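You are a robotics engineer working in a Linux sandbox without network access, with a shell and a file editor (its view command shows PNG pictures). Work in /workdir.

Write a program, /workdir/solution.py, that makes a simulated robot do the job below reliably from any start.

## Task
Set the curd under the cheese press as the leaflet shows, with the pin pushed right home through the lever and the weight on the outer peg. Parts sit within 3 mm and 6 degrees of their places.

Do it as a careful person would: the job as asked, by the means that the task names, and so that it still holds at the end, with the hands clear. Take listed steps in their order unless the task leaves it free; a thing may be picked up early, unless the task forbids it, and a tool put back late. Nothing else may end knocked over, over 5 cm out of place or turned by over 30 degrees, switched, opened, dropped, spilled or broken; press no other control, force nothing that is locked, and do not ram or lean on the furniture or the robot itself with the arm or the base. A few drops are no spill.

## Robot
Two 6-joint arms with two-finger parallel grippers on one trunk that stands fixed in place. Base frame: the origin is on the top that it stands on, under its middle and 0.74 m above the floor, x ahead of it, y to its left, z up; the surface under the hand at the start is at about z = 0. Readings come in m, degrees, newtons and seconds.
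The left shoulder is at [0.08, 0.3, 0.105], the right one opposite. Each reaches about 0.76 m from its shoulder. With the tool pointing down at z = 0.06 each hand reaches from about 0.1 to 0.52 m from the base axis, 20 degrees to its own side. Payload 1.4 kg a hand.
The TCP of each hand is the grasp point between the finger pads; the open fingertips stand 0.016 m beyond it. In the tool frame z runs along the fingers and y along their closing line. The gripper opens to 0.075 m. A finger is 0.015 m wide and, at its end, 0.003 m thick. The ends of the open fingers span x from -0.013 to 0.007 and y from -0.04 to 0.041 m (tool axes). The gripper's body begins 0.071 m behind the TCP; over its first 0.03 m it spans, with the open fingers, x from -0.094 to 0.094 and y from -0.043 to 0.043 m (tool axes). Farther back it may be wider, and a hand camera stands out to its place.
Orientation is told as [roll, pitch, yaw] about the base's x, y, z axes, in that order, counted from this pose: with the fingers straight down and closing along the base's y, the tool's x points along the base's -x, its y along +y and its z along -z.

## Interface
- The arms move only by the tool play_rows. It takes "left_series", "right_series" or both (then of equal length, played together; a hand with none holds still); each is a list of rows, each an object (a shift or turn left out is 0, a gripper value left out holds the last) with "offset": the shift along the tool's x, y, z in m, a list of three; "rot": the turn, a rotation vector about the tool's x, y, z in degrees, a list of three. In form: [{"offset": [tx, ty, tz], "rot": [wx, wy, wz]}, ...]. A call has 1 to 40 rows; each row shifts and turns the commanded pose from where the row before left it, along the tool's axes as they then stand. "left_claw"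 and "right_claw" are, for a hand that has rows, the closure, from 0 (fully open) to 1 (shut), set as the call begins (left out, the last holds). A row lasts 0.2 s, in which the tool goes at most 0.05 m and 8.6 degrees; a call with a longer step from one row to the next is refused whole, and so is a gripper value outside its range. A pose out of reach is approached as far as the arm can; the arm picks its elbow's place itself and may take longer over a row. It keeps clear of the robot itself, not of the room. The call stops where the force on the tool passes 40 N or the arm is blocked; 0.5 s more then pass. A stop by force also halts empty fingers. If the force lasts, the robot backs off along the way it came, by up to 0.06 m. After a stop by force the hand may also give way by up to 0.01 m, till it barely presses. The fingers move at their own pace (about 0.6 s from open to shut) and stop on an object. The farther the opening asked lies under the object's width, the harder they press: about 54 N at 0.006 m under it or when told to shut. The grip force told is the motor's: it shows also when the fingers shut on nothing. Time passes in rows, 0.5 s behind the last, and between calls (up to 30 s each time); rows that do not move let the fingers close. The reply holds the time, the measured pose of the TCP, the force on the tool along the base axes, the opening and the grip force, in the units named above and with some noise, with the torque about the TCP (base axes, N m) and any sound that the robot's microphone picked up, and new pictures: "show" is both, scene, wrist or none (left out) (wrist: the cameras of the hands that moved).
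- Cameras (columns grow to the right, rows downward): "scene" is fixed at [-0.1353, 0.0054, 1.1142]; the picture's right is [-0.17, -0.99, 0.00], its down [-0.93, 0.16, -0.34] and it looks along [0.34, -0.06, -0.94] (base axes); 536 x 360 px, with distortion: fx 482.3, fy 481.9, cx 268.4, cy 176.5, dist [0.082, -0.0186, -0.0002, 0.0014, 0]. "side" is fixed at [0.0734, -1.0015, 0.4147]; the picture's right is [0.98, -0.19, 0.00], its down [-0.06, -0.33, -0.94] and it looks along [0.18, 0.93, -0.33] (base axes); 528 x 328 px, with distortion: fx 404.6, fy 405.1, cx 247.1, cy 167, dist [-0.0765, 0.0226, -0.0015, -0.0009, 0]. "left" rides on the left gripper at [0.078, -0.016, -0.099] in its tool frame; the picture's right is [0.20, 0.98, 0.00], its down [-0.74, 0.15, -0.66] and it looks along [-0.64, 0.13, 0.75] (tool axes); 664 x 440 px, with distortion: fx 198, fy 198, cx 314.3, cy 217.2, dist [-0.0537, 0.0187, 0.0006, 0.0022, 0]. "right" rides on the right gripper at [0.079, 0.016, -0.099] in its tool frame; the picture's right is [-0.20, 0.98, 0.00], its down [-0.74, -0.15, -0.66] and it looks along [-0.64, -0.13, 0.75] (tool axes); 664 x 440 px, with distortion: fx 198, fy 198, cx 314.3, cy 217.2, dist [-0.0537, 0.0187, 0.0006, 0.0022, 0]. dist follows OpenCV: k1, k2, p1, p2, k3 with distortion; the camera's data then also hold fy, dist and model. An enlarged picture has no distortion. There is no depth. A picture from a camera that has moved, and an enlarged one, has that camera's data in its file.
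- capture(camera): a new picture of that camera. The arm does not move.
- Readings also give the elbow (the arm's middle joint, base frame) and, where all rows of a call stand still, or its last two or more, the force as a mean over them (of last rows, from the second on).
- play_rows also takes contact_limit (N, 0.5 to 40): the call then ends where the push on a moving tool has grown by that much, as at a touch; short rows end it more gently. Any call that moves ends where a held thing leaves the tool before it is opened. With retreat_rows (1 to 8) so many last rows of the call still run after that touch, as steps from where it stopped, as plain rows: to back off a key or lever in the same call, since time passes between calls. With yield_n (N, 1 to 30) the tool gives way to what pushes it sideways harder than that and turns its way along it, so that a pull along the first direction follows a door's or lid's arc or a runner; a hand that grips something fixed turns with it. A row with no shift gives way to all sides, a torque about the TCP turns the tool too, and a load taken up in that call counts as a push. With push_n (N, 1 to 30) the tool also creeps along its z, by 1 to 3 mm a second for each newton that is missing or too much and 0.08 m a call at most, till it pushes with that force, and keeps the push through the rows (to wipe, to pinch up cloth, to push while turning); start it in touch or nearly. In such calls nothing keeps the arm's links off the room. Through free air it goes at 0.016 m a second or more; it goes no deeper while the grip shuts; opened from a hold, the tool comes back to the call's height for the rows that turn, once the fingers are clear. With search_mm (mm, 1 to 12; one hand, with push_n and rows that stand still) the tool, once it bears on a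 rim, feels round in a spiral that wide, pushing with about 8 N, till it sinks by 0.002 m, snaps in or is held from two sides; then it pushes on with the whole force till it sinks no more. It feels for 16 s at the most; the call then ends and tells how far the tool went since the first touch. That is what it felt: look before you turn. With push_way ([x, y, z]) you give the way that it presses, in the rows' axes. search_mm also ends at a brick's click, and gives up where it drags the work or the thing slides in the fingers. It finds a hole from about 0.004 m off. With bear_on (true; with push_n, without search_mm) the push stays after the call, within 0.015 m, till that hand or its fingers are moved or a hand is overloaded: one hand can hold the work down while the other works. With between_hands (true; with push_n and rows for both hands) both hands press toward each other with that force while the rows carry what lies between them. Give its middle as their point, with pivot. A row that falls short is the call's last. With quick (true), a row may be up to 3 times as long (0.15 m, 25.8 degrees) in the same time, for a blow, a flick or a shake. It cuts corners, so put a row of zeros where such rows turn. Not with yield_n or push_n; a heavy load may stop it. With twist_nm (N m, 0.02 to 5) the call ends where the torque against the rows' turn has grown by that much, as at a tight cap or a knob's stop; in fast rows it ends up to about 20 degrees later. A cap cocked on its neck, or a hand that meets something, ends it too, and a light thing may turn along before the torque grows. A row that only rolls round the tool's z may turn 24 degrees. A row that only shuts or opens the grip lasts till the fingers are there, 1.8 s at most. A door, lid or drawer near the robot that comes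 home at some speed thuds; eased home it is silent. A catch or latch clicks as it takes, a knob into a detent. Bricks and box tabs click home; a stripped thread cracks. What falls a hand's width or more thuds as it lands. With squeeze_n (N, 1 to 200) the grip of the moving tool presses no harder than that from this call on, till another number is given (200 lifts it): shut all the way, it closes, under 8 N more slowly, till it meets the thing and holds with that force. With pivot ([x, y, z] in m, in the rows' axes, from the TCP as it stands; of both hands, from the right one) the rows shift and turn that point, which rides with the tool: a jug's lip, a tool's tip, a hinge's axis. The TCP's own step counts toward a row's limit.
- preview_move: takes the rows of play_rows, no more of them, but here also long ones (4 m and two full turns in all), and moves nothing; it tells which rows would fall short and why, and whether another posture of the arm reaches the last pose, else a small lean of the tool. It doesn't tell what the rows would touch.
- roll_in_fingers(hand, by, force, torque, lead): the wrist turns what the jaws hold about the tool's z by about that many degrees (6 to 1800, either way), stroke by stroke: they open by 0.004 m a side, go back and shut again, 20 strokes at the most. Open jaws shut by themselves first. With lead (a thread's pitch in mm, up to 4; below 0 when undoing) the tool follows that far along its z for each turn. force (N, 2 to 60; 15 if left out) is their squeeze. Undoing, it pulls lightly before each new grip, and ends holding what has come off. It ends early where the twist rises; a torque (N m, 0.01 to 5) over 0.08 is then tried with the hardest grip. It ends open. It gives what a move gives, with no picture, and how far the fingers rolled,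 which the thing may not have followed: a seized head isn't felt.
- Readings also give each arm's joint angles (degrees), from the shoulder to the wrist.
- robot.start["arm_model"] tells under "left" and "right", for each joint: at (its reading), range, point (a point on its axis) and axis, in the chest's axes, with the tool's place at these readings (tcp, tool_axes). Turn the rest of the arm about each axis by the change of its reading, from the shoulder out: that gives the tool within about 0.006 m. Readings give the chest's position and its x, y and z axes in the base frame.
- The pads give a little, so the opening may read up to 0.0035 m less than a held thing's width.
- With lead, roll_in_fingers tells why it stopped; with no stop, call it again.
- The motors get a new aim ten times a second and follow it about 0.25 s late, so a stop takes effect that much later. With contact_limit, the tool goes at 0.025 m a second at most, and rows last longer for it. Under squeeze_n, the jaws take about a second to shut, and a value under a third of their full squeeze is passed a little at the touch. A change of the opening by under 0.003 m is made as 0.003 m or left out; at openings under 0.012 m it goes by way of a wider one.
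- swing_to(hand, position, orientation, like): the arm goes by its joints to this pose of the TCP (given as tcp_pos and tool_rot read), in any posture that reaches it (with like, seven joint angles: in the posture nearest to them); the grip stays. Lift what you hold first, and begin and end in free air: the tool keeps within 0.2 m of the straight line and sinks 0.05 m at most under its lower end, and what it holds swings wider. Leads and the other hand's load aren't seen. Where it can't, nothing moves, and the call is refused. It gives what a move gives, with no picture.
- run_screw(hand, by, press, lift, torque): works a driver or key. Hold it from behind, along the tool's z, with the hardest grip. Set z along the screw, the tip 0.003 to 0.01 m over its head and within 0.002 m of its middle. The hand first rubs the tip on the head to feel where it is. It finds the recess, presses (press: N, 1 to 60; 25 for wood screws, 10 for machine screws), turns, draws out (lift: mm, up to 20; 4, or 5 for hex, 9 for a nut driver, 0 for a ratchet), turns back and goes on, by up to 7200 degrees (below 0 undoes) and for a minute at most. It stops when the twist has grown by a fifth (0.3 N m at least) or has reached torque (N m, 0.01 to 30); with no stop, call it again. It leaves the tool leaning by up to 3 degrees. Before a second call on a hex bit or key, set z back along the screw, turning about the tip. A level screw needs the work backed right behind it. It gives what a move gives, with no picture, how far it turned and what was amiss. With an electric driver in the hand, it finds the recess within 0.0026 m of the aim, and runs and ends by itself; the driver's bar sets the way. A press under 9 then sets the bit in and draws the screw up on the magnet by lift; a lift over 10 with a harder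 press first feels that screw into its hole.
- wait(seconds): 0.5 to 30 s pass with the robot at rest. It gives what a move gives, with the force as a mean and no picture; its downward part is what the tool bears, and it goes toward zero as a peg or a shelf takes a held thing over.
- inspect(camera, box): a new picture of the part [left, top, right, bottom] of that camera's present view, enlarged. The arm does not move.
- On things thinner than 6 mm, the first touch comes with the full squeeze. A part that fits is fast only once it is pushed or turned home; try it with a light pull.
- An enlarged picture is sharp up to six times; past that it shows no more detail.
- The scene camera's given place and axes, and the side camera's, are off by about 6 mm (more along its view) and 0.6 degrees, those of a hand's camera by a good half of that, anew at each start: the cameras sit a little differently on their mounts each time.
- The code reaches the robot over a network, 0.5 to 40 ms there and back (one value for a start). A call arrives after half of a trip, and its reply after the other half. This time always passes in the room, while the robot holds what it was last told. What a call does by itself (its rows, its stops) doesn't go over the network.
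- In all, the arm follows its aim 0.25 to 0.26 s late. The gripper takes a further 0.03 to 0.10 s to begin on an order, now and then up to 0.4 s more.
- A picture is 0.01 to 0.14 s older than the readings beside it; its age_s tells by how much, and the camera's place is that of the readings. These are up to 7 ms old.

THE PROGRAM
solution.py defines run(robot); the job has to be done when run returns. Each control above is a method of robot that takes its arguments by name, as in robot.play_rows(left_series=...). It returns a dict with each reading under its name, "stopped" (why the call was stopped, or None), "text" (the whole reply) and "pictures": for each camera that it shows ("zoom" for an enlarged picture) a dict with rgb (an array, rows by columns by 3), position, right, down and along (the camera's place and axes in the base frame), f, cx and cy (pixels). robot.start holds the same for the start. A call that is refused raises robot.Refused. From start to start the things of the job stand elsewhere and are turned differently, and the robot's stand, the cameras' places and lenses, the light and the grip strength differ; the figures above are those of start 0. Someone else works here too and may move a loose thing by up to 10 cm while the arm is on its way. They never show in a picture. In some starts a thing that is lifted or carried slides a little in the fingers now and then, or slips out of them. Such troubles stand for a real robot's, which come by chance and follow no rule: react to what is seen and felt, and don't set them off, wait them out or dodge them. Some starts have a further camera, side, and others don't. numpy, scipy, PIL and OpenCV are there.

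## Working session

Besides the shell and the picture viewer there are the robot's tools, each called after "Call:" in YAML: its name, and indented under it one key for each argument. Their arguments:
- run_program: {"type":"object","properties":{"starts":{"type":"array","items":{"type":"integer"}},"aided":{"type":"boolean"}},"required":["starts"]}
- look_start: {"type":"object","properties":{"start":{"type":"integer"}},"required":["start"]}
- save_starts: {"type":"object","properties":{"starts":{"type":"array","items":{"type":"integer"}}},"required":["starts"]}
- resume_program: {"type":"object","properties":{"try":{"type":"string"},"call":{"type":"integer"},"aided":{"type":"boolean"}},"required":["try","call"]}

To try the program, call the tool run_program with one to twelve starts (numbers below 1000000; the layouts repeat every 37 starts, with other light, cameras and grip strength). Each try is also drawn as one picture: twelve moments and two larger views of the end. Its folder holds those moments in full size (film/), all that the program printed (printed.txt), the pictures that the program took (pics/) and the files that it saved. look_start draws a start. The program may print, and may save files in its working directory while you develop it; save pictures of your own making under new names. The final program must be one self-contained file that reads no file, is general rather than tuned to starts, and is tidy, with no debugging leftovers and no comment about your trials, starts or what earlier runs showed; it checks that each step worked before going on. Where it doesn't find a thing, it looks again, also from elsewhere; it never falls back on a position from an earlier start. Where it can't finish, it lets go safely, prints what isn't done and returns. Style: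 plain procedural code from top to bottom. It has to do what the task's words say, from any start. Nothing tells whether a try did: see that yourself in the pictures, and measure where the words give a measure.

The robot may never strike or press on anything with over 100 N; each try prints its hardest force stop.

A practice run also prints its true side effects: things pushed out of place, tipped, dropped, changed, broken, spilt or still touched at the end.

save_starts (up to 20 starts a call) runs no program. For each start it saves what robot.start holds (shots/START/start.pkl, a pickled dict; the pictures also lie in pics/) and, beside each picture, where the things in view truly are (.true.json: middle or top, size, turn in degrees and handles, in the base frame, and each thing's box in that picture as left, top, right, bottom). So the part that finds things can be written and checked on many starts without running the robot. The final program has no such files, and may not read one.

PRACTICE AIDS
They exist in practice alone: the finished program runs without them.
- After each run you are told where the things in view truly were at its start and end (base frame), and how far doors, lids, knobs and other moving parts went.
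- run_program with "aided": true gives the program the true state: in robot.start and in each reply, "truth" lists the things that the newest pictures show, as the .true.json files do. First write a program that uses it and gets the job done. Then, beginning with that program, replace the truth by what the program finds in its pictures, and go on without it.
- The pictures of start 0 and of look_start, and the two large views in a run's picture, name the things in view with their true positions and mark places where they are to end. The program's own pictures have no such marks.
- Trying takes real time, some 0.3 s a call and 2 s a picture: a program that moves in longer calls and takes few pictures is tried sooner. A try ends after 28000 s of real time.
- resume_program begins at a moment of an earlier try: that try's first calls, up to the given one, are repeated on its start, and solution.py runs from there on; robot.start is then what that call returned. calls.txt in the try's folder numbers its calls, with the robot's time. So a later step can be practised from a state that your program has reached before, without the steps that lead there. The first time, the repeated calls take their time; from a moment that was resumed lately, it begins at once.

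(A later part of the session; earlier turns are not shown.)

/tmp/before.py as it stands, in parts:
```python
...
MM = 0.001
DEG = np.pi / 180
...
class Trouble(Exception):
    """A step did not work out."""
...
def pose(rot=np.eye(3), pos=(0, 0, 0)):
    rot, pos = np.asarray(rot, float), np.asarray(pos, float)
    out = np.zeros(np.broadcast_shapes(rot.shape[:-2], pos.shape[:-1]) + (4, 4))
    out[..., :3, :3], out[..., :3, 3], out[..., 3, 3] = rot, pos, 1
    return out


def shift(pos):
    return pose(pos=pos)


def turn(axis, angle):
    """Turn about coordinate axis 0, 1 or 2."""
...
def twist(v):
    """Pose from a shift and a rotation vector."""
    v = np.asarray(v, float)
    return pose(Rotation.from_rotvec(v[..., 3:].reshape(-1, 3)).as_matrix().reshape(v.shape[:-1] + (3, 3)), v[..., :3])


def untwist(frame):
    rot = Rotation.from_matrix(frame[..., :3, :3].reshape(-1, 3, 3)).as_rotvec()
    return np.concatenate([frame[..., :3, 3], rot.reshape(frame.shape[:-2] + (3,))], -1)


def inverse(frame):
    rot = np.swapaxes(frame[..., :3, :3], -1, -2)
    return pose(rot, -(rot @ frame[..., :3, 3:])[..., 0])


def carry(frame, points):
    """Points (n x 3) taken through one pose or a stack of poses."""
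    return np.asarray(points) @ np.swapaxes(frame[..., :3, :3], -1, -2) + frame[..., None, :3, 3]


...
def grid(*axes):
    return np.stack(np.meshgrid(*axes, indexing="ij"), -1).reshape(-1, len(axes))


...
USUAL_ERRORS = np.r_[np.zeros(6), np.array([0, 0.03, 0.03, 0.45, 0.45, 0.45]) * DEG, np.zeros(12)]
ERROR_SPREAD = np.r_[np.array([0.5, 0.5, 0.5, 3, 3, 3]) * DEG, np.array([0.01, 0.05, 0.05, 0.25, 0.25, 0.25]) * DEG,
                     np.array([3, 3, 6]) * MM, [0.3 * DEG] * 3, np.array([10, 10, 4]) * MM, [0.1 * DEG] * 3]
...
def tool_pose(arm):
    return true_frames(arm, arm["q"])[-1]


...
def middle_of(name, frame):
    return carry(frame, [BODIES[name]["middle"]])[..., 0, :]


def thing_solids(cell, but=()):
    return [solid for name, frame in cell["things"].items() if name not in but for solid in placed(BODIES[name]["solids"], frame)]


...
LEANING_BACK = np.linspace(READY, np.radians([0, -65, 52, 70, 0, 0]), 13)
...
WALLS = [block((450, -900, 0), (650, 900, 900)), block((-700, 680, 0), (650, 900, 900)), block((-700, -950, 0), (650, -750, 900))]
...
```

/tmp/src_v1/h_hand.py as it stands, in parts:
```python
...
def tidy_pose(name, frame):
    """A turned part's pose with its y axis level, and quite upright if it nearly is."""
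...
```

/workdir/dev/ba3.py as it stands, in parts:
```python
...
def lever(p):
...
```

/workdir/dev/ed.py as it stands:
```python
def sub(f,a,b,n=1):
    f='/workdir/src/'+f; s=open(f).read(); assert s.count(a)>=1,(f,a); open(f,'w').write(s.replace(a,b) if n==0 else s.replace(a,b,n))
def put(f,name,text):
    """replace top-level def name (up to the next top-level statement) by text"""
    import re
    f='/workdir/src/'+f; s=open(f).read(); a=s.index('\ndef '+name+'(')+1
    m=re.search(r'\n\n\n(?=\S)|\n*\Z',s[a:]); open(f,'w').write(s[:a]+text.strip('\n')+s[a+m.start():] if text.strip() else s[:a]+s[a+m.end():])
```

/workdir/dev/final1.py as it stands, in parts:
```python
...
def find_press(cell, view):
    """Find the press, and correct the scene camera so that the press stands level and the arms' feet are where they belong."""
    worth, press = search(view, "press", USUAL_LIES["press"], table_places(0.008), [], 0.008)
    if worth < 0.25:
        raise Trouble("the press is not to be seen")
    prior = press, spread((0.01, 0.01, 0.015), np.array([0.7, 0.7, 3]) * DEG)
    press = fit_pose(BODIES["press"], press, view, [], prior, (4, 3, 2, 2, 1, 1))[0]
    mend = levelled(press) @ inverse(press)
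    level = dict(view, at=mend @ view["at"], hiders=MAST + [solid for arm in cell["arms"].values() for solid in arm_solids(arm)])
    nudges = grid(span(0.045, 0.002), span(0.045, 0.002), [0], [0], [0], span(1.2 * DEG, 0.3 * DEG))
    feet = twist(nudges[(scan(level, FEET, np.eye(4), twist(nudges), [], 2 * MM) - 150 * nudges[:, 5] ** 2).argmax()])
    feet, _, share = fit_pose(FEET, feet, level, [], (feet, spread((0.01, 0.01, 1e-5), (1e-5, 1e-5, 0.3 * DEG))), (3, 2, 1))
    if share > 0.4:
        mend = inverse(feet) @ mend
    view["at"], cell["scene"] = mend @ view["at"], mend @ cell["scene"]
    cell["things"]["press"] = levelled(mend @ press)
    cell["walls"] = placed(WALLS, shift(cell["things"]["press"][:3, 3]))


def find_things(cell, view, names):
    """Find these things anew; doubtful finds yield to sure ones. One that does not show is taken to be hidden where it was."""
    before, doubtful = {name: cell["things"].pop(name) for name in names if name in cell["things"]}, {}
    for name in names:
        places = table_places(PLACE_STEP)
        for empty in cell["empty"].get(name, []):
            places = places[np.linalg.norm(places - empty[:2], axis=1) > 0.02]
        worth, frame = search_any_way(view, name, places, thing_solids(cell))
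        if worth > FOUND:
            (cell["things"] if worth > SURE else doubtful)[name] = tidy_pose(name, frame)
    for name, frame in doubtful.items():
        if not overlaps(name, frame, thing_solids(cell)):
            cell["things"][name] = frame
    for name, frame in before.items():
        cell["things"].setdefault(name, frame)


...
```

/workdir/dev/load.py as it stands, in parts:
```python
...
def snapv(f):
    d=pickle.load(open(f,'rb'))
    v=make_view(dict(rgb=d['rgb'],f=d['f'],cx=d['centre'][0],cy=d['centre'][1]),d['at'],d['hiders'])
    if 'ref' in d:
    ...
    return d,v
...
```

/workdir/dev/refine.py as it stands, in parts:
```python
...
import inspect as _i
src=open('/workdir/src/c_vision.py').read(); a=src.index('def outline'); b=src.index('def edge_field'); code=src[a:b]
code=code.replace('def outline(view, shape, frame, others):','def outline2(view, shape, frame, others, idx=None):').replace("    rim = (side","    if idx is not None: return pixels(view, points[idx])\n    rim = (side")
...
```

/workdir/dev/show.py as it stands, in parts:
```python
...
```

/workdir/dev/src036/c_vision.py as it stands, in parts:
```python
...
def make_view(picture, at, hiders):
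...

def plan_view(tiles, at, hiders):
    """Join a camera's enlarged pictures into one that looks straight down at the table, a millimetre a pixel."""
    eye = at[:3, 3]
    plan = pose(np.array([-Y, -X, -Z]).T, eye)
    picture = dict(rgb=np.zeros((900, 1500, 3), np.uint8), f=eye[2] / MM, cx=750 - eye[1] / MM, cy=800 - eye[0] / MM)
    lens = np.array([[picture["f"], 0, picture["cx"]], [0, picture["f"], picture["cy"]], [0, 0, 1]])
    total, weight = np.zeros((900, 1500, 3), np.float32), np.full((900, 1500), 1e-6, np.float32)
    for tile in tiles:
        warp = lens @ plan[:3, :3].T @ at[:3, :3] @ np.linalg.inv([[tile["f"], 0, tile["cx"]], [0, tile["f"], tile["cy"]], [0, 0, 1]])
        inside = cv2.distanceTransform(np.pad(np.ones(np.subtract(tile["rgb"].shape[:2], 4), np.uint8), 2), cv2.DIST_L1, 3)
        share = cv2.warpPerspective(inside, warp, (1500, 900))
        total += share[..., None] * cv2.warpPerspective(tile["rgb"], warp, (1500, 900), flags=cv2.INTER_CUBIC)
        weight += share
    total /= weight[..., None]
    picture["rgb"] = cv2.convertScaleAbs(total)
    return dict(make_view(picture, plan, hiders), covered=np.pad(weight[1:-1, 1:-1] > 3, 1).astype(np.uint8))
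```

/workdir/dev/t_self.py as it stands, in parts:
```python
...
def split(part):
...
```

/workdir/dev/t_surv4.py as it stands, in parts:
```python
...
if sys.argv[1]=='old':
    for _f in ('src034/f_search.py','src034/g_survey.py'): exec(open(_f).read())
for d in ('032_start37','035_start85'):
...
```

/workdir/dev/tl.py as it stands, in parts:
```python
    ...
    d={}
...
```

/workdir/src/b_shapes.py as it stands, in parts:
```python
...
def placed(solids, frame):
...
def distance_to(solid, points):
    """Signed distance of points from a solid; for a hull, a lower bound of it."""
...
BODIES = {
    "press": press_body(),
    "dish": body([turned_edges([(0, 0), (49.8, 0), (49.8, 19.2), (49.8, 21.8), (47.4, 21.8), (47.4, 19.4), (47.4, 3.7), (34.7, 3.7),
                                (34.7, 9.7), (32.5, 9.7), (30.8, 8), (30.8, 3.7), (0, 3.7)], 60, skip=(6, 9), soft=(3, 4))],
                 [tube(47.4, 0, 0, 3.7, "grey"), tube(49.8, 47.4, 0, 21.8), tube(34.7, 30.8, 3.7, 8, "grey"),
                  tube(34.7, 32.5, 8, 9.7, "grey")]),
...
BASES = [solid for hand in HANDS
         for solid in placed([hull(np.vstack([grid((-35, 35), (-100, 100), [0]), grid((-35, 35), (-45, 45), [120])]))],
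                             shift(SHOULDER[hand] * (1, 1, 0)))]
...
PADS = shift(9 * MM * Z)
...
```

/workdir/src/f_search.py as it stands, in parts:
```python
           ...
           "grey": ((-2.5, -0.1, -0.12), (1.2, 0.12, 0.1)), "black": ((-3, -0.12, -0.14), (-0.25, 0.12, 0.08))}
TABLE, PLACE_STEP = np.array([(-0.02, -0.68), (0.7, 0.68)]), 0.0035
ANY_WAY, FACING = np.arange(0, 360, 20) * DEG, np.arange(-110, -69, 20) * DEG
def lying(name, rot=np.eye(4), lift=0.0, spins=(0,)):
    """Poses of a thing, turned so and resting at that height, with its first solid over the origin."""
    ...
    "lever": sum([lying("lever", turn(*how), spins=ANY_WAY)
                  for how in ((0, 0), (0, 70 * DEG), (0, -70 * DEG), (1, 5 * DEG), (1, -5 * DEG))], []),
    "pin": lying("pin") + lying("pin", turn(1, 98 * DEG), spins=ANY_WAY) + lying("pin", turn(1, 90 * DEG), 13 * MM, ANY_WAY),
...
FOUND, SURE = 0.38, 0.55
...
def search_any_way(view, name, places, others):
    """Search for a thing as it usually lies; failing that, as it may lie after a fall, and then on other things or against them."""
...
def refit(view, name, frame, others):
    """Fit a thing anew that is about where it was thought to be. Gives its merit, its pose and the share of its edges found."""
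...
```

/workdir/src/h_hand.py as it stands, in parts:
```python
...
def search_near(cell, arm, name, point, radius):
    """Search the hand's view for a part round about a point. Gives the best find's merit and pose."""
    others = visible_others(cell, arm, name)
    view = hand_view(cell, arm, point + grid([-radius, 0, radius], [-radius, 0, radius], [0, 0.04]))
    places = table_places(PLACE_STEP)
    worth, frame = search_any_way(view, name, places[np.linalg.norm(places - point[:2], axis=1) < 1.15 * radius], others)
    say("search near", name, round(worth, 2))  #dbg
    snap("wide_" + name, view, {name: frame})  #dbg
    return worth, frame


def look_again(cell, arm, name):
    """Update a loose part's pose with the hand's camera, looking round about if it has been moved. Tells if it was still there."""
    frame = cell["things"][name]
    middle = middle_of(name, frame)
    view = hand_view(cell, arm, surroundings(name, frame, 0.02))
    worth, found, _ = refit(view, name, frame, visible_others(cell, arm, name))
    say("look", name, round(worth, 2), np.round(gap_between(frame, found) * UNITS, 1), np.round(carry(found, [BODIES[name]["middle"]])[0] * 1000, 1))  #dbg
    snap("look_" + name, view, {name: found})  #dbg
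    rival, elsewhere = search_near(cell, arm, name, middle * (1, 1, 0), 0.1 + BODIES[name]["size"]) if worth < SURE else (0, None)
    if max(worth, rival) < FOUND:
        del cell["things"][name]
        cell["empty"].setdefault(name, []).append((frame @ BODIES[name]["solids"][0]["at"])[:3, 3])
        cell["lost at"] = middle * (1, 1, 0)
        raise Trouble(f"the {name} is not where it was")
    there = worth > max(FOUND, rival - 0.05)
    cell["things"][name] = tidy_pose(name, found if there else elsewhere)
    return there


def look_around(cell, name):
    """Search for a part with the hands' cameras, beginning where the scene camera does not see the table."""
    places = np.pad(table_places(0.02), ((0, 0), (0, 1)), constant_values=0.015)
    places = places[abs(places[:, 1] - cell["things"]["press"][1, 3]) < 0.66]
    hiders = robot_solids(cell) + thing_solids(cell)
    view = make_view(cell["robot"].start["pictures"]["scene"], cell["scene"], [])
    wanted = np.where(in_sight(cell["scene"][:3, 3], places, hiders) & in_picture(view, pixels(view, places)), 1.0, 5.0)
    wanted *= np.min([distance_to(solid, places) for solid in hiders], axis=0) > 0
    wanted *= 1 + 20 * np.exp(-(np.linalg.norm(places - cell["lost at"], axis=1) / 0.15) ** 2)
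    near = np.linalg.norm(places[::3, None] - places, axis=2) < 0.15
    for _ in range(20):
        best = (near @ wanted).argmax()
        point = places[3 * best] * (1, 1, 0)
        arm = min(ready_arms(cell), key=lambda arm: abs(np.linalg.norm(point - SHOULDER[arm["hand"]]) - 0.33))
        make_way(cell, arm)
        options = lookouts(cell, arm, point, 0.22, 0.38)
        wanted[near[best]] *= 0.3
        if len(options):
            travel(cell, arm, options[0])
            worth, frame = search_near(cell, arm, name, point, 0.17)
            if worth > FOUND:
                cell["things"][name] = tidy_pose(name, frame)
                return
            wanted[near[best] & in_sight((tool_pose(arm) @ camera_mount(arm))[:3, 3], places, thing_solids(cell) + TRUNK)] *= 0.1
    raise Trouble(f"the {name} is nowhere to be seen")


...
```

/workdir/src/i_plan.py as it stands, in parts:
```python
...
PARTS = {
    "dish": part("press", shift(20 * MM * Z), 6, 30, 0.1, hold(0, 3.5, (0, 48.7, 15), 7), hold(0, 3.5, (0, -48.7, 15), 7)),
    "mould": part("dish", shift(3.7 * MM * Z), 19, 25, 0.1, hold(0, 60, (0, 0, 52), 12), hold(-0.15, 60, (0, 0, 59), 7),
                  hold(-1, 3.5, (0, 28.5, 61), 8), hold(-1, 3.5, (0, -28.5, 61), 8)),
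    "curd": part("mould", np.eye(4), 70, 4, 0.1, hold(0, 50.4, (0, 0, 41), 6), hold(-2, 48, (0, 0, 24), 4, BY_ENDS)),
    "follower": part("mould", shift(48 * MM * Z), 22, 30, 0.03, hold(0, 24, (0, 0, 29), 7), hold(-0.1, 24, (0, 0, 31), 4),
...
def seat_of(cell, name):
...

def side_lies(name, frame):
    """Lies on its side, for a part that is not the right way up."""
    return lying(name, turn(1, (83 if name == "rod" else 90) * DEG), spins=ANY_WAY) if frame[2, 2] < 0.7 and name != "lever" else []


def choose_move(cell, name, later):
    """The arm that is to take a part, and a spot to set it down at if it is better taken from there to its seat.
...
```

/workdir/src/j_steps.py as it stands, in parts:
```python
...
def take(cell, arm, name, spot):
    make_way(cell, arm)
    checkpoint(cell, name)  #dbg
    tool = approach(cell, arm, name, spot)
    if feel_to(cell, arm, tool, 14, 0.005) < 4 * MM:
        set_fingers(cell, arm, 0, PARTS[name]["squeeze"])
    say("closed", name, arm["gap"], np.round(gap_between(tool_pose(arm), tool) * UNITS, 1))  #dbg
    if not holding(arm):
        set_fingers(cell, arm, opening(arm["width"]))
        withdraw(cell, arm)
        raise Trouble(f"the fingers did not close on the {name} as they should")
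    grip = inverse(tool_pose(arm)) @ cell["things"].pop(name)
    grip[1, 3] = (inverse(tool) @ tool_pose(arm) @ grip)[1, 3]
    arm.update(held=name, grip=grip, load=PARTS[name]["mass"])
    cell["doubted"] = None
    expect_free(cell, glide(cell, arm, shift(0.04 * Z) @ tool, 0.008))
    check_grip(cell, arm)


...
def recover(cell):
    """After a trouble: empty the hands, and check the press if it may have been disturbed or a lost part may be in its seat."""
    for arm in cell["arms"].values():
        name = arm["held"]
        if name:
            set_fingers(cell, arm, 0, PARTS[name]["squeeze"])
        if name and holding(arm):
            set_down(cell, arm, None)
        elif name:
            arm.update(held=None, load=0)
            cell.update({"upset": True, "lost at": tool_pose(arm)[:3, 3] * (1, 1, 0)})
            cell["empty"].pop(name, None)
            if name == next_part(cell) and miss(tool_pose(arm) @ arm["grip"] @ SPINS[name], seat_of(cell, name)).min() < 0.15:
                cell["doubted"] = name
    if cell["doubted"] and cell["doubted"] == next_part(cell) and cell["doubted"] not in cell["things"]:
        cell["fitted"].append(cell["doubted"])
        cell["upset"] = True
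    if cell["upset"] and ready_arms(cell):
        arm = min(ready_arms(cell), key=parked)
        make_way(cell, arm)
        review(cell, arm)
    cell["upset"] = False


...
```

View /workdir/shots/29/pics/000_scene.png

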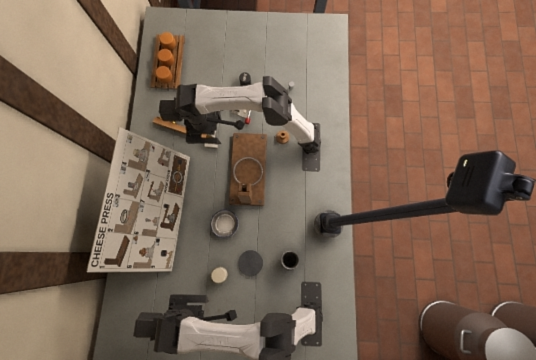

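```bash
cd /workdir/dev; cp -r ../src src039; python - <<'E'
from ed import *
# 1. wider table
sub('f_search.py','np.array([(-0.02, -0.68), (0.7, 0.68)])','np.array([(-0.02, -0.95), (0.7, 0.95)])')
put('f_search.py','table_places','''
def table_places(step, middle=0.0, half=1.0):
    """Places all over the table, or over a stretch of it round about some y."""
    places = grid(*[np.arange(low, high, step) for low, high in TABLE.T])
    return places[abs(places[:, 1] - middle) < half]


def work_places(cell, step):
    return table_places(step, cell["things"]["press"][1, 3], 0.66)
''')
sub('f_search.py','table_places(0.008), [], 0.008)','table_places(0.008, half=0.65), [], 0.008)')
sub('f_search.py','        places = table_places(PLACE_STEP)\n','        places = work_places(cell, PLACE_STEP)\n')
sub('h_hand.py','    places = table_places(PLACE_STEP)\n','    places = work_places(cell, PLACE_STEP)\n')
sub('h_hand.py','''    places = np.pad(table_places(0.02), ((0, 0), (0, 1)), constant_values=0.015)
    places = places[abs(places[:, 1] - cell["things"]["press"][1, 3]) < 0.66]
''','''    places = np.pad(work_places(cell, 0.02), ((0, 0), (0, 1)), constant_values=0.015)
''')
put('c_vision.py','plan_view','''
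def plan_view(tiles, at, hiders):
    """Join a camera's enlarged pictures into one that looks straight down at the table, a millimetre a pixel."""
    eye, rows, columns = at[:3, 3], 900, 2000
    plan = pose(np.array([-Y, -X, -Z]).T, eye)
    picture = dict(f=eye[2] / MM, cx=columns / 2 - eye[1] / MM, cy=rows - 100 - eye[0] / MM)
    lens = np.array([[picture["f"], 0, picture["cx"]], [0, picture["f"], picture["cy"]], [0, 0, 1]])
    total, weight = np.zeros((rows, columns, 3), np.float32), np.full((rows, columns), 1e-6, np.float32)
    for tile in tiles:
        warp = lens @ plan[:3, :3].T @ at[:3, :3] @ np.linalg.inv([[tile["f"], 0, tile["cx"]], [0, tile["f"], tile["cy"]], [0, 0, 1]])
        inside = cv2.distanceTransform(np.pad(np.ones(np.subtract(tile["rgb"].shape[:2], 4), np.uint8), 2), cv2.DIST_L1, 3)
        share = cv2.warpPerspective(inside, warp, (columns, rows))
        total += share[..., None] * cv2.warpPerspective(tile["rgb"], warp, (columns, rows), flags=cv2.INTER_CUBIC)
        weight += share
    total /= weight[..., None]
    picture["rgb"] = cv2.convertScaleAbs(total)
    return dict(make_view(picture, plan, hiders), covered=np.pad(weight[1:-1, 1:-1] > 3, 1).astype(np.uint8))
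''')
# 2. false leads
sub('f_search.py','''def find_things(cell, view, names):''','''def credible(cell, name):
    """The merit that a find needs, which rises with each place where the thing was sought in vain."""
    return min(FOUND + 0.06 * len(cell["empty"].get(name, [])), SURE)


def find_things(cell, view, names):''')
sub('f_search.py','        if worth > FOUND:\n            (cell','        if worth > credible(cell, name):\n            (cell')
sub('h_hand.py','''    if max(worth, rival) < FOUND:
        del cell["things"][name]
        cell["empty"].setdefault(name, []).append((frame @ BODIES[name]["solids"][0]["at"])[:3, 3])
        cell["lost at"] = middle * (1, 1, 0)
        raise Trouble(f"the {name} is not where it was")
    there = worth > max(FOUND, rival - 0.05)
''','''    close_by = rival > FOUND and np.linalg.norm(middle_of(name, elsewhere) - middle) < 0.03
    if worth < FOUND and not close_by:
        cell["empty"].setdefault(name, []).append((frame @ BODIES[name]["solids"][0]["at"])[:3, 3])
        if rival < credible(cell, name):
            del cell["things"][name]
            cell["lost at"] = middle * (1, 1, 0)
            raise Trouble(f"the {name} is not where it was")
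    there = worth >= FOUND and (rival < worth + 0.05 or (rival < SURE and not close_by))
''')
sub('h_hand.py','''    for _ in range(20):
        best = (near @ wanted).argmax()''','''    found = 0, None
    for _ in range(20):
        best = (near @ wanted).argmax()''')
sub('h_hand.py','''            worth, frame = search_near(cell, arm, name, point, 0.17)
            if worth > FOUND:
                cell["things"][name] = tidy_pose(name, frame)
                return
''','''            found = max(found, search_near(cell, arm, name, point, 0.17), key=lambda find: find[0])
            if found[0] > credible(cell, name):
                break
''')
sub('h_hand.py','''    raise Trouble(f"the {name} is nowhere to be seen")
''','''    if found[0] < FOUND:
        raise Trouble(f"the {name} is nowhere to be seen")
    cell["things"][name] = tidy_pose(name, found[1])
''')
sub('j_steps.py','''            cell["empty"].pop(name, None)
''','')
# 3. grip guess
sub('j_steps.py','''    grip = inverse(tool_pose(arm)) @ cell["things"].pop(name)
    grip[1, 3] = (inverse(tool) @ tool_pose(arm) @ grip)[1, 3]
    arm.update(held=name, grip=grip, load=PARTS[name]["mass"])
    cell["doubted"] = None
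''','''    # The pads draw the part into their plane; within that plane it stays where it lay.
    off_plan = twist(untwist(inverse(tool_pose(arm) @ PADS) @ tool @ PADS) * (1, 0, 1, 0, 1, 0))
    arm.update(held=name, grip=PADS @ off_plan @ inverse(tool @ PADS) @ cell["things"].pop(name), load=PARTS[name]["mass"])
    cell["doubted"], cell["empty"][name] = None, []
''')
# 4. lever on its side
put('i_plan.py','side_lies','''
def side_lies(name, frame):
    """Lies on its side, for a part that is not the right way up."""
    over = turn(0, np.sign(frame[2, 1]) * 70 * DEG) if name == "lever" else turn(1, (83 if name == "rod" else 90) * DEG)
    return lying(name, over, spins=ANY_WAY) if frame[2, 2] < 0.7 else []
''')
sub('f_search.py','for how in ((0, 0), (0, 70 * DEG), (0, -70 * DEG), (1, 5 * DEG), (1, -5 * DEG))], []),',
 'for how in ((0, 0), (0, 70 * DEG), (0, -70 * DEG), (0, 90 * DEG), (0, -90 * DEG), (1, 5 * DEG), (1, -5 * DEG))], []),')
E
ls -d /workdir/runs/*_start29 /workdir/runs/*_start25 /workdir/runs/*_start28; ls /workdir/runs/039_start29/*survey*; ./lg.sh 29 '===== lever' 70
```

```text
/workdir/runs/038_start25
/workdir/runs/038_start28
/workdir/runs/038_start29
/workdir/runs/039_start28
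/workdir/runs/039_start29
/workdir/runs/039_start29/v001_survey.pkl
===== lever
choose pin [-inf -inf] 5.3 right [289. 57. 10. -16. 89. 16.]
plan right 5.61 44 [-24. 2. 126. 46. 8. 71.] vetoes 0
look pin 0.69 [-0.7 1. 4.7 1. -0.2 -6.4] [ 309.1 -416.6 14.5] v069
plan right 5.35 44 [-24. 2. 124. 49. 7. 77.] vetoes 0
settle [ 0.49 0.32 -1.33 0.3 -0.29 -0.06] 1
look pin 0.79 [-0.5 -2.5 -2.9 -0.7 0.1 -0. ] [ 308.6 -419.2 11.8] v070
plan right 5.36 44 [-24. 2. 125. 48. 8. 77.] vetoes 0
settle [ 0.15 -0.12 0.63 -0.02 0.06 0.28] 2
feel [-0.7 0.8 -1.9 0.4 0.4 0.4] [0. 1.2 1.3]
feel [-0.4 0.5 0.3 0.1 -0.2 0. ] [-5.2 3.1 -0.9]
closed pin 0.0185 [-0.5 0.6 0.1 0.1 -0.2 0.1] v071
grip pin 0.94 0.94 [-1.3 0.3 1.1 0. -0.6 0.3] 0.0185
plan right 4.94 2 [58. 33. 84. 52. 4. 39.] vetoes 0 v072
grip pin 0.94 0.94 [-0. 0. 0.1 -0. -0. -0. ] 0.0185
settle [-0.49 -0.17 0.99 0.11 0.1 -0.17] 3
feel [-0.6 -0.3 -3.1 0.1 0. 0. ] [-0.2 -0.7 1. ]
feel [-0.4 -0. -1.4 0.1 -0. 0. ] [-3. -4.7 -0.9]
===== lever
choose pin [5.3 5.16] 7.8 right None
choose weight [-inf 5.88] 8.38 right None
choose lever [-inf -inf] -inf left None
search near lever 0.51 v073
TROUBLE the lever cannot be taken as it lies 
===== lever
choose pin [5.3 4.46] 7.8 left None
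choose weight [-inf 5.88] 8.38 right None
choose lever [-inf -inf] -inf left None
search near lever 0.52 v074
TROUBLE the lever cannot be taken as it lies 
===== lever
choose pin [5.3 4.46] 7.8 left None
choose weight [-inf 5.88] 8.38 right None
choose lever [-inf -inf] -inf left None
 leaning lever 0.46 0.49
search near lever 0.49 v075
TROUBLE the lever cannot be taken as it lies 
===== lever
choose pin [5.3 4.46] 7.8 left None
choose weight [-inf 5.88] 8.38 right None
choose lever [-inf -inf] -inf left None
search near lever 0.56 v076
TROUBLE the lever cannot be taken as it lies 
===== lever
choose pin [5.3 4.46] 7.8 left None
choose weight [-inf 5.88] 8.38 right None
choose lever [-inf -inf] -inf left None
 leaning lever 0.48 0.45
search near lever 0.48 v077
TROUBLE the lever cannot be taken as it lies 
===== lever
choose pin [5.3 4.46] 7.8 left None
choose weight [-inf 5.88] 8.38 right None
choose lever [-inf -inf] -inf left None
 leaning lever 0.37 0.4
search near lever 0.4 v078
TROUBLE the lever cannot be taken as it lies 
===== lever
choose pin [5.3 4.46] 7.8 left None
choose weight [-inf 5.88] 8.38 right None
choose lever [-inf -inf] -inf left None
search near lever 0.59 v079
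TROUBLE the lever cannot be taken as it lies 
===== lever
choose pin [5.3 4.46] 7.8 left None
choose weight [-inf 5.88] 8.38 right None
choose lever [-inf -inf] -inf left None
 leaning lever 0.39 0.39
search near lever 0.39 v080
TROUBLE the lever cannot be taken as it lies Traceback (most recent call last):
  File "<stdin>", line 4, in <module>
  File "/workdir/dev/ed.py", line 6, in put
    f='/workdir/src/'+f; s=open(f).read(); a=s.index('\ndef '+name+'(')+1
                                             ~~~~~~~^^^^^^^^^^^^^^^^^^^
ValueError: substring not found
```

```bash
cd /workdir/dev; grep -l "def table_places\|def find_things" ../src/*; grep -l "def look_again" ../src/*; grep -l "def side_lies" ../src/*; grep -l "def plan_view" ../src/*; python - <<'E'
from ed import *
put('g_survey.py','table_places','''
def table_places(step, middle=0.0, half=1.0):
    """Places all over the table, or over a stretch of it round about some y."""
    places = grid(*[np.arange(low, high, step) for low, high in TABLE.T])
    return places[abs(places[:, 1] - middle) < half]


def work_places(cell, step):
    return table_places(step, cell["things"]["press"][1, 3], 0.66)
''')
sub('g_survey.py','table_places(0.008), [], 0.008)','table_places(0.008, half=0.65), [], 0.008)')
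sub('g_survey.py','        places = table_places(PLACE_STEP)\n','        places = work_places(cell, PLACE_STEP)\n')
sub('h_hand.py','    places = table_places(PLACE_STEP)\n','    places = work_places(cell, PLACE_STEP)\n')
sub('h_hand.py','''    places = np.pad(table_places(0.02), ((0, 0), (0, 1)), constant_values=0.015)
    places = places[abs(places[:, 1] - cell["things"]["press"][1, 3]) < 0.66]
''','''    places = np.pad(work_places(cell, 0.02), ((0, 0), (0, 1)), constant_values=0.015)
''')
put('c_vision.py','plan_view','''
def plan_view(tiles, at, hiders):
    """Join a camera's enlarged pictures into one that looks straight down at the table, a millimetre a pixel."""
    eye, rows, columns = at[:3, 3], 900, 2000
    plan = pose(np.array([-Y, -X, -Z]).T, eye)
    picture = dict(f=eye[2] / MM, cx=columns / 2 - eye[1] / MM, cy=rows - 100 - eye[0] / MM)
    lens = np.array([[picture["f"], 0, picture["cx"]], [0, picture["f"], picture["cy"]], [0, 0, 1]])
    total, weight = np.zeros((rows, columns, 3), np.float32), np.full((rows, columns), 1e-6, np.float32)
    for tile in tiles:
        warp = lens @ plan[:3, :3].T @ at[:3, :3] @ np.linalg.inv([[tile["f"], 0, tile["cx"]], [0, tile["f"], tile["cy"]], [0, 0, 1]])
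        inside = cv2.distanceTransform(np.pad(np.ones(np.subtract(tile["rgb"].shape[:2], 4), np.uint8), 2), cv2.DIST_L1, 3)
        share = cv2.warpPerspective(inside, warp, (columns, rows))
        total += share[..., None] * cv2.warpPerspective(tile["rgb"], warp, (columns, rows), flags=cv2.INTER_CUBIC)
        weight += share
    total /= weight[..., None]
    picture["rgb"] = cv2.convertScaleAbs(total)
    return dict(make_view(picture, plan, hiders), covered=np.pad(weight[1:-1, 1:-1] > 3, 1).astype(np.uint8))
''')
# 2. false leads
sub('g_survey.py','''def find_things(cell, view, names):''','''def credible(cell, name):
    """The merit that a find needs, which rises with each place where the thing was sought in vain."""
    return min(FOUND + 0.06 * len(cell["empty"].get(name, [])), SURE)


def find_things(cell, view, names):''')
sub('g_survey.py','        if worth > FOUND:\n            (cell','        if worth > credible(cell, name):\n            (cell')
sub('h_hand.py','''    if max(worth, rival) < FOUND:
        del cell["things"][name]
        cell["empty"].setdefault(name, []).append((frame @ BODIES[name]["solids"][0]["at"])[:3, 3])
        cell["lost at"] = middle * (1, 1, 0)
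        raise Trouble(f"the {name} is not where it was")
    there = worth > max(FOUND, rival - 0.05)
''','''    close_by = rival > FOUND and np.linalg.norm(middle_of(name, elsewhere) - middle) < 0.03
    if worth < FOUND and not close_by:
        cell["empty"].setdefault(name, []).append((frame @ BODIES[name]["solids"][0]["at"])[:3, 3])
        if rival < credible(cell, name):
            del cell["things"][name]
            cell["lost at"] = middle * (1, 1, 0)
            raise Trouble(f"the {name} is not where it was")
    there = worth >= FOUND and (rival < worth + 0.05 or (rival < SURE and not close_by))
''')
sub('h_hand.py','''    for _ in range(20):
        best = (near @ wanted).argmax()''','''    found = 0, None
    for _ in range(20):
        best = (near @ wanted).argmax()''')
sub('h_hand.py','''            worth, frame = search_near(cell, arm, name, point, 0.17)
            if worth > FOUND:
                cell["things"][name] = tidy_pose(name, frame)
                return
''','''            found = max(found, search_near(cell, arm, name, point, 0.17), key=lambda find: find[0])
            if found[0] > credible(cell, name):
                break
''')
sub('h_hand.py','''    raise Trouble(f"the {name} is nowhere to be seen")
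''','''    if found[0] < FOUND:
        raise Trouble(f"the {name} is nowhere to be seen")
    cell["things"][name] = tidy_pose(name, found[1])
''')
sub('j_steps.py','''            cell["empty"].pop(name, None)
''','')
# 3. grip guess
sub('j_steps.py','''    grip = inverse(tool_pose(arm)) @ cell["things"].pop(name)
    grip[1, 3] = (inverse(tool) @ tool_pose(arm) @ grip)[1, 3]
    arm.update(held=name, grip=grip, load=PARTS[name]["mass"])
    cell["doubted"] = None
''','''    # The pads draw the part into their plane; within that plane it stays where it lay.
    off_plan = twist(untwist(inverse(tool_pose(arm) @ PADS) @ tool @ PADS) * (1, 0, 1, 0, 1, 0))
    arm.update(held=name, grip=PADS @ off_plan @ inverse(tool @ PADS) @ cell["things"].pop(name), load=PARTS[name]["mass"])
    cell["doubted"], cell["empty"][name] = None, []
''')
# 4. lever on its side
put('i_plan.py','side_lies','''
def side_lies(name, frame):
    """Lies on its side, for a part that is not the right way up."""
    over = turn(0, np.sign(frame[2, 1]) * 70 * DEG) if name == "lever" else turn(1, (83 if name == "rod" else 90) * DEG)
    return lying(name, over, spins=ANY_WAY) if frame[2, 2] < 0.7 else []
''')
sub('f_search.py','for how in ((0, 0), (0, 70 * DEG), (0, -70 * DEG), (1, 5 * DEG), (1, -5 * DEG))], []),',
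 'for how in ((0, 0), (0, 70 * DEG), (0, -70 * DEG), (0, 90 * DEG), (0, -90 * DEG), (1, 5 * DEG), (1, -5 * DEG))], []),')
E
diff -r src039 ../src | grep -c '^[<>]'; python sn.py 29 3 520 073 074 076 079; python - <<'E'
from load import *
for f in sorted(glob.glob('/workdir/runs/039_start29/v*lever.pkl'))+['/workdir/runs/039_start29/v001_survey.pkl']:
    d=pickle.load(open(f,'rb')); T=d['things']['lever']
    print(f[-20:], (middle_of('lever',T)*1000).round(), Rotation.from_matrix(T[:3,:3]).as_euler('xyz',degrees=True).round())
E
```

```text
../src/g_survey.py
../src/h_hand.py
../src/i_plan.py
../src/c_vision.py
76
/v073_wide_lever.pkl [ 553. -357.   12.] [ 71.   0. -18.]
/v074_wide_lever.pkl [ 568. -337.   12.] [-69.   1. -17.]
/v075_wide_lever.pkl [ 540. -347.   22.] [ 72.   4. -20.]
/v076_wide_lever.pkl [ 550. -357.   13.] [ 71.  -0. -18.]
/v077_wide_lever.pkl [ 566. -336.   14.] [-70.  -0. -19.]
/v078_wide_lever.pkl [ 571. -350.   11.] [ 68.   1. -15.]
/v079_wide_lever.pkl [ 553. -354.   12.] [ 72.   0. -18.]
/v080_wide_lever.pkl [ 567. -335.   14.] [-70.  -0. -18.]
/v081_look_lever.pkl [ 566. -337.   11.] [-67.  -1. -18.]
/v082_wide_lever.pkl [ 556. -352.   12.] [ 71.   0. -18.]
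/v083_wide_lever.pkl [ 557. -352.   12.] [ 71.   0. -18.]
/v084_wide_lever.pkl [ 583. -341.   11.] [-66.   1. -17.]
/v085_wide_lever.pkl [ 580. -345.   20.] [-74.  -2. -19.]
rt29/v001_survey.pkl [ 552. -354.   12.] [ 70.   0. -18.]
```

View /workdir/pics/a.png

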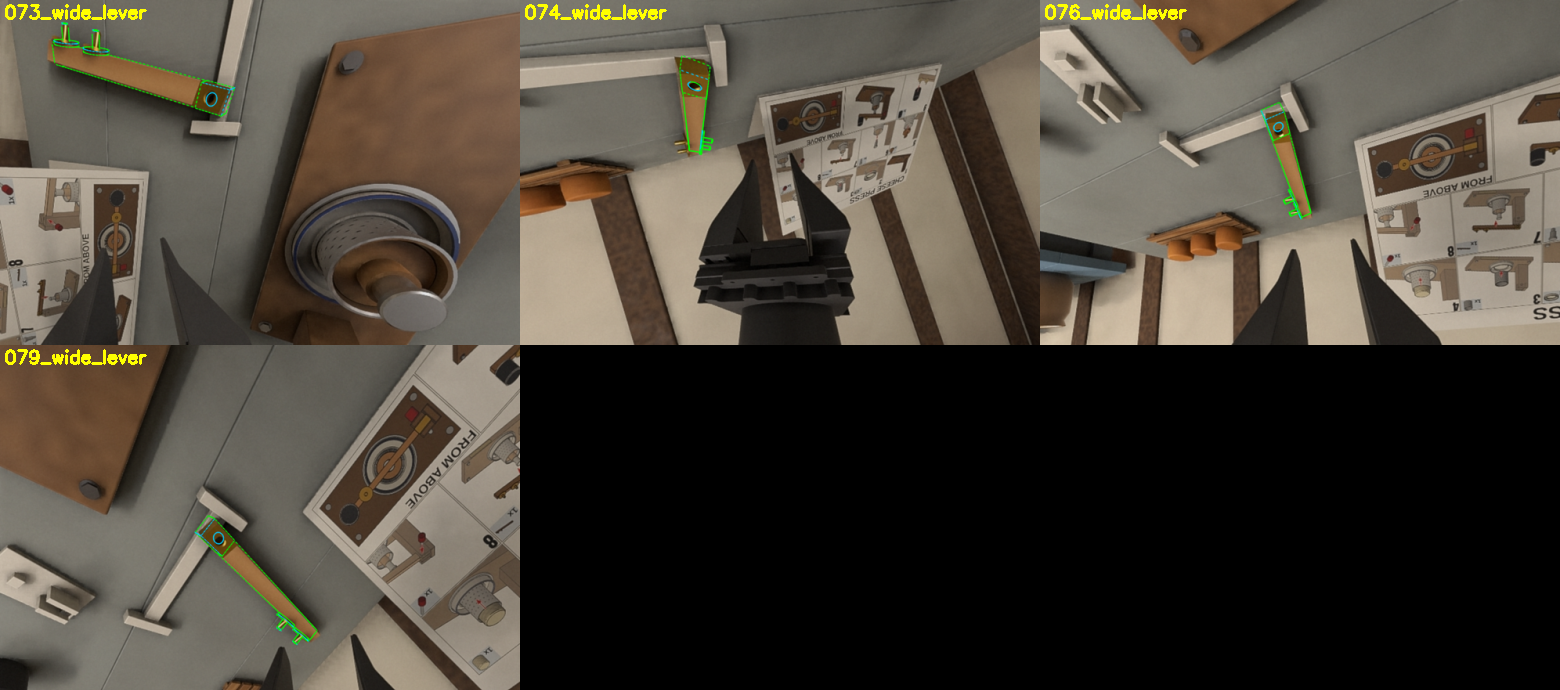

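```bash
cd /workdir/dev; cat > t_side.py <<'E'
from load import *
cell=pickle.load(open('/workdir/runs/039_start29/cp255_pin.pkl','rb')); cell['things'].pop('pin')
others=thing_solids(cell,['lever'])
for f in sorted(glob.glob('/workdir/runs/039_start29/v*wide_lever.pkl'))+['/workdir/runs/039_start29/v001_survey.pkl']:
    d,v=snapv(f); t0=time.time()
    places=table_places(PLACE_STEP); places=places[np.linalg.norm(places-(0.5,-0.35),axis=1)<0.2]
    w,T=search_any_way(v,'lever',places,others)
    w2,T2,_=refit(v,'lever',T,others)
    print(f[-20:], round(w,2),(middle_of('lever',T)*1000).round(), Rotation.from_matrix(T[:3,:3]).as_euler('xyz',degrees=True).round(),round(w2,2),(middle_of('lever',T2)*1000).round(), Rotation.from_matrix(T2[:3,:3]).as_euler('xyz',degrees=True).round(),'%.0fs'%(time.time()-t0))
E
python t_side.py
```

```text
/v073_wide_lever.pkl 0.74 [ 555. -357.   14.] [ 88.   0. -18.] 0.83 [ 555. -357.   13.] [ 88.  -0. -18.] 4s
/v074_wide_lever.pkl 0.75 [ 555. -355.   15.] [ 90.  -0. -18.] 0.83 [ 555. -355.   15.] [ 90.  -0. -18.] 7s
/v075_wide_lever.pkl 0.68 [ 554. -355.   15.] [ 90.  -0. -18.] 0.76 [ 555. -355.   14.] [ 91.  -0. -18.] 4s
/v076_wide_lever.pkl 0.65 [ 555. -356.   15.] [ 90.  -0. -18.] 0.78 [ 556. -358.   13.] [ 88.  -0. -18.] 4s
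/v077_wide_lever.pkl 0.71 [ 555. -354.   15.] [ 90.   0. -17.] 0.79 [ 555. -354.   15.] [ 90.  -0. -18.] 6s
/v078_wide_lever.pkl 0.71 [ 554. -355.   15.] [ 90.   0. -17.] 0.79 [ 555. -355.   14.] [ 90.   0. -17.] 7s
/v079_wide_lever.pkl 0.68 [ 554. -354.   15.] [ 89.  -0. -18.] 0.77 [ 555. -354.   13.] [ 88.  -0. -18.] 5s
/v080_wide_lever.pkl 0.72 [ 556. -353.   15.] [ 90.  -0. -17.] 0.8 [ 557. -353.   14.] [ 90.  -1. -18.] 7s
/v082_wide_lever.pkl 0.67 [ 555. -352.   16.] [ 90.  -0. -17.] 0.74 [ 558. -352.   10.] [ 90.  -2. -18.] 4s
/v083_wide_lever.pkl 0.76 [ 556. -352.   15.] [ 90.  -0. -18.] 0.84 [ 556. -352.   15.] [ 90.  -0. -18.] 5s
/v084_wide_lever.pkl 0.75 [ 555. -355.   15.] [ 90.  -0. -18.] 0.81 [ 555. -355.   15.] [ 90.  -0. -18.] 5s
/v085_wide_lever.pkl 0.67 [ 555. -352.   15.] [ 90.  -0. -17.] 0.76 [ 556. -352.   14.] [ 90.  -0. -17.] 5s
rt29/v001_survey.pkl 0.6 [ 555. -353.   15.] [ 89.   0. -18.] 0.7 [ 555. -353.   14.] [ 89.   0. -18.] 3s
```

```bash
cd /workdir/dev; cat > cells.py <<'E'
from load import *
import copy
def survey_things():
    out={}
    for d in sorted(glob.glob('/workdir/runs/*_start*')):
        fs=sorted(glob.glob(d+'/v001_survey.pkl'))
        if fs and int(d.split('/')[-1][:3])>=25: out[int(d.split('start')[-1])%37]=fs[0]
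    return {k:pickle.load(open(f,'rb'))['things'] for k,f in sorted(out.items())}
if __name__=='__main__':
    t=survey_things(); pickle.dump(t,open('/workdir/dev/things.pkl','wb')); print({k:(len(v),v['press'][:2,3].round(3).tolist()) for k,v in t.items()})
    c=pickle.load(open('/workdir/runs/039_start29/cp255_pin.pkl','rb')); c.pop('start'); pickle.dump(c,open('/workdir/dev/cell.pkl','wb'))
E
python cells.py
cat > t_rand.py <<'E'
from load import *
import copy
T=pickle.load(open('things.pkl','rb')); C=pickle.load(open('cell.pkl','rb'))
LOG=[]
def say(*a):
    if a[0]=='choose': LOG.append(a)
def make(seed,rolls=(0,70,-70)):
    r=np.random.default_rng(seed); k=list(T)[r.integers(len(T))]
    cell=copy.deepcopy(C); th={n:f.copy() for n,f in T[k].items()}
    ring=r.choice([-.335,-.285,-.185,-.085,-.035,.015,.065,.165,.315]); dy=ring-th['press'][1,3]
    th={n:shift(dy*Y)@f for n,f in th.items()}
    for a in cell['arms'].values(): a.update(shunned=[],q=LEANING_BACK[-1],gap=.03,errors=USUAL_ERRORS+r.normal(0,1,24)*ERROR_SPREAD*np.r_[np.ones(18),np.zeros(6)])
    cell.update(things=th,walls=placed(WALLS,shift(th['press'][:3,3])),relays=0,dice=np.random.default_rng(0),fitted=[])
    for n in list(PARTS)[:5]: th[n]=seat_of(cell,n)
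    for n in ('pin','weight'):
        if n in th and min(distance_to(s,th[n][:3,3]) for s in BASES)<.03: th.pop(n)
    th.pop('lever',None)
    while True:
        roll=r.choice(rolls); yaw=r.choice([-90,-90,90,0])+r.normal(0,20)
        f=turn(2,yaw*DEG)@lying('lever',turn(0,roll*DEG))[0]
        m=np.array([r.uniform(.38,.57),ring+r.uniform(-.43,-.1),0]); f=shift((m-middle_of('lever',f))*(1,1,0))@f
        sk=carry(f,BODIES['lever']['skin'])
        if min(distance_to(s,sk).min() for s in thing_solids(cell))>.004: break
    th['lever']=f
    return cell,(k,float(ring),round(th['press'][0,3],2),int(roll),round(yaw),m[:2].round(3).tolist())
def chain(cell,n):
    out=[]; cell['relays']=0
    for k in range(5):
        arm,spot=choose_move(cell,n,cell); l=LOG[-1]
        out.append(f"{l[4][0]}:{l[3]}" + ('' if spot is not None or arm is None else f" direct {l[2].max()}"))
        if spot is None: break
        cell['things'][n]=spot; cell['relays']+=1
    return out
if __name__=='__main__':
  for seed in range(int(sys.argv[1]),int(sys.argv[2])):
    cell,info=make(seed); t0=time.time()
    print(seed,*info,chain(cell,'lever'),'%.0fs'%(time.time()-t0),flush=True)
E
export OMP_NUM_THREADS=1 OPENBLAS_NUM_THREADS=1; (timeout 500 python t_rand.py 0 30 > /tmp/r0.txt 2>&1 &) ; timeout 500 python t_rand.py 30 60 > /tmp/r1.txt 2>&1; sleep 5; cat /tmp/r0.txt /tmp/r1.txt
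```

```text
{0: (14, [0.25, -0.035]), 1: (13, [0.301, 0.015]), 2: (14, [0.301, -0.086]), 3: (15, [0.301, 0.065]), 4: (14, [0.3, -0.085]), 5: (14, [0.301, -0.086]), 6: (14, [0.3, -0.035]), 7: (15, [0.301, -0.085]), 8: (13, [0.301, 0.015]), 9: (15, [0.25, 0.065]), 10: (15, [0.251, 0.066]), 11: (13, [0.301, -0.087]), 12: (14, [0.301, -0.085]), 13: (14, [0.301, 0.014]), 14: (15, [0.301, 0.015]), 15: (15, [0.3, 0.318]), 16: (15, [0.3, 0.065]), 17: (15, [0.301, 0.015]), 18: (15, [0.301, -0.185]), 19: (15, [0.3, 0.065]), 28: (15, [0.3, 0.015]), 29: (15, [0.299, -0.186]), 30: (14, [0.301, 0.015]), 31: (13, [0.299, -0.285])}
choose lever [-inf -inf] -inf left None
Traceback (most recent call last):
  File "/workdir/dev/t_rand.py", line 37, in <module>
    print(seed,*info,chain(cell,'lever'),'%.0fs'%(time.time()-t0),flush=True)
                     ~~~~~^^^^^^^^^^^^^^
  File "/workdir/dev/t_rand.py", line 29, in chain
    arm,spot=choose_move(cell,n,cell); l=LOG[-1]
                                         ~~~^^^^
IndexError: list index out of range
```

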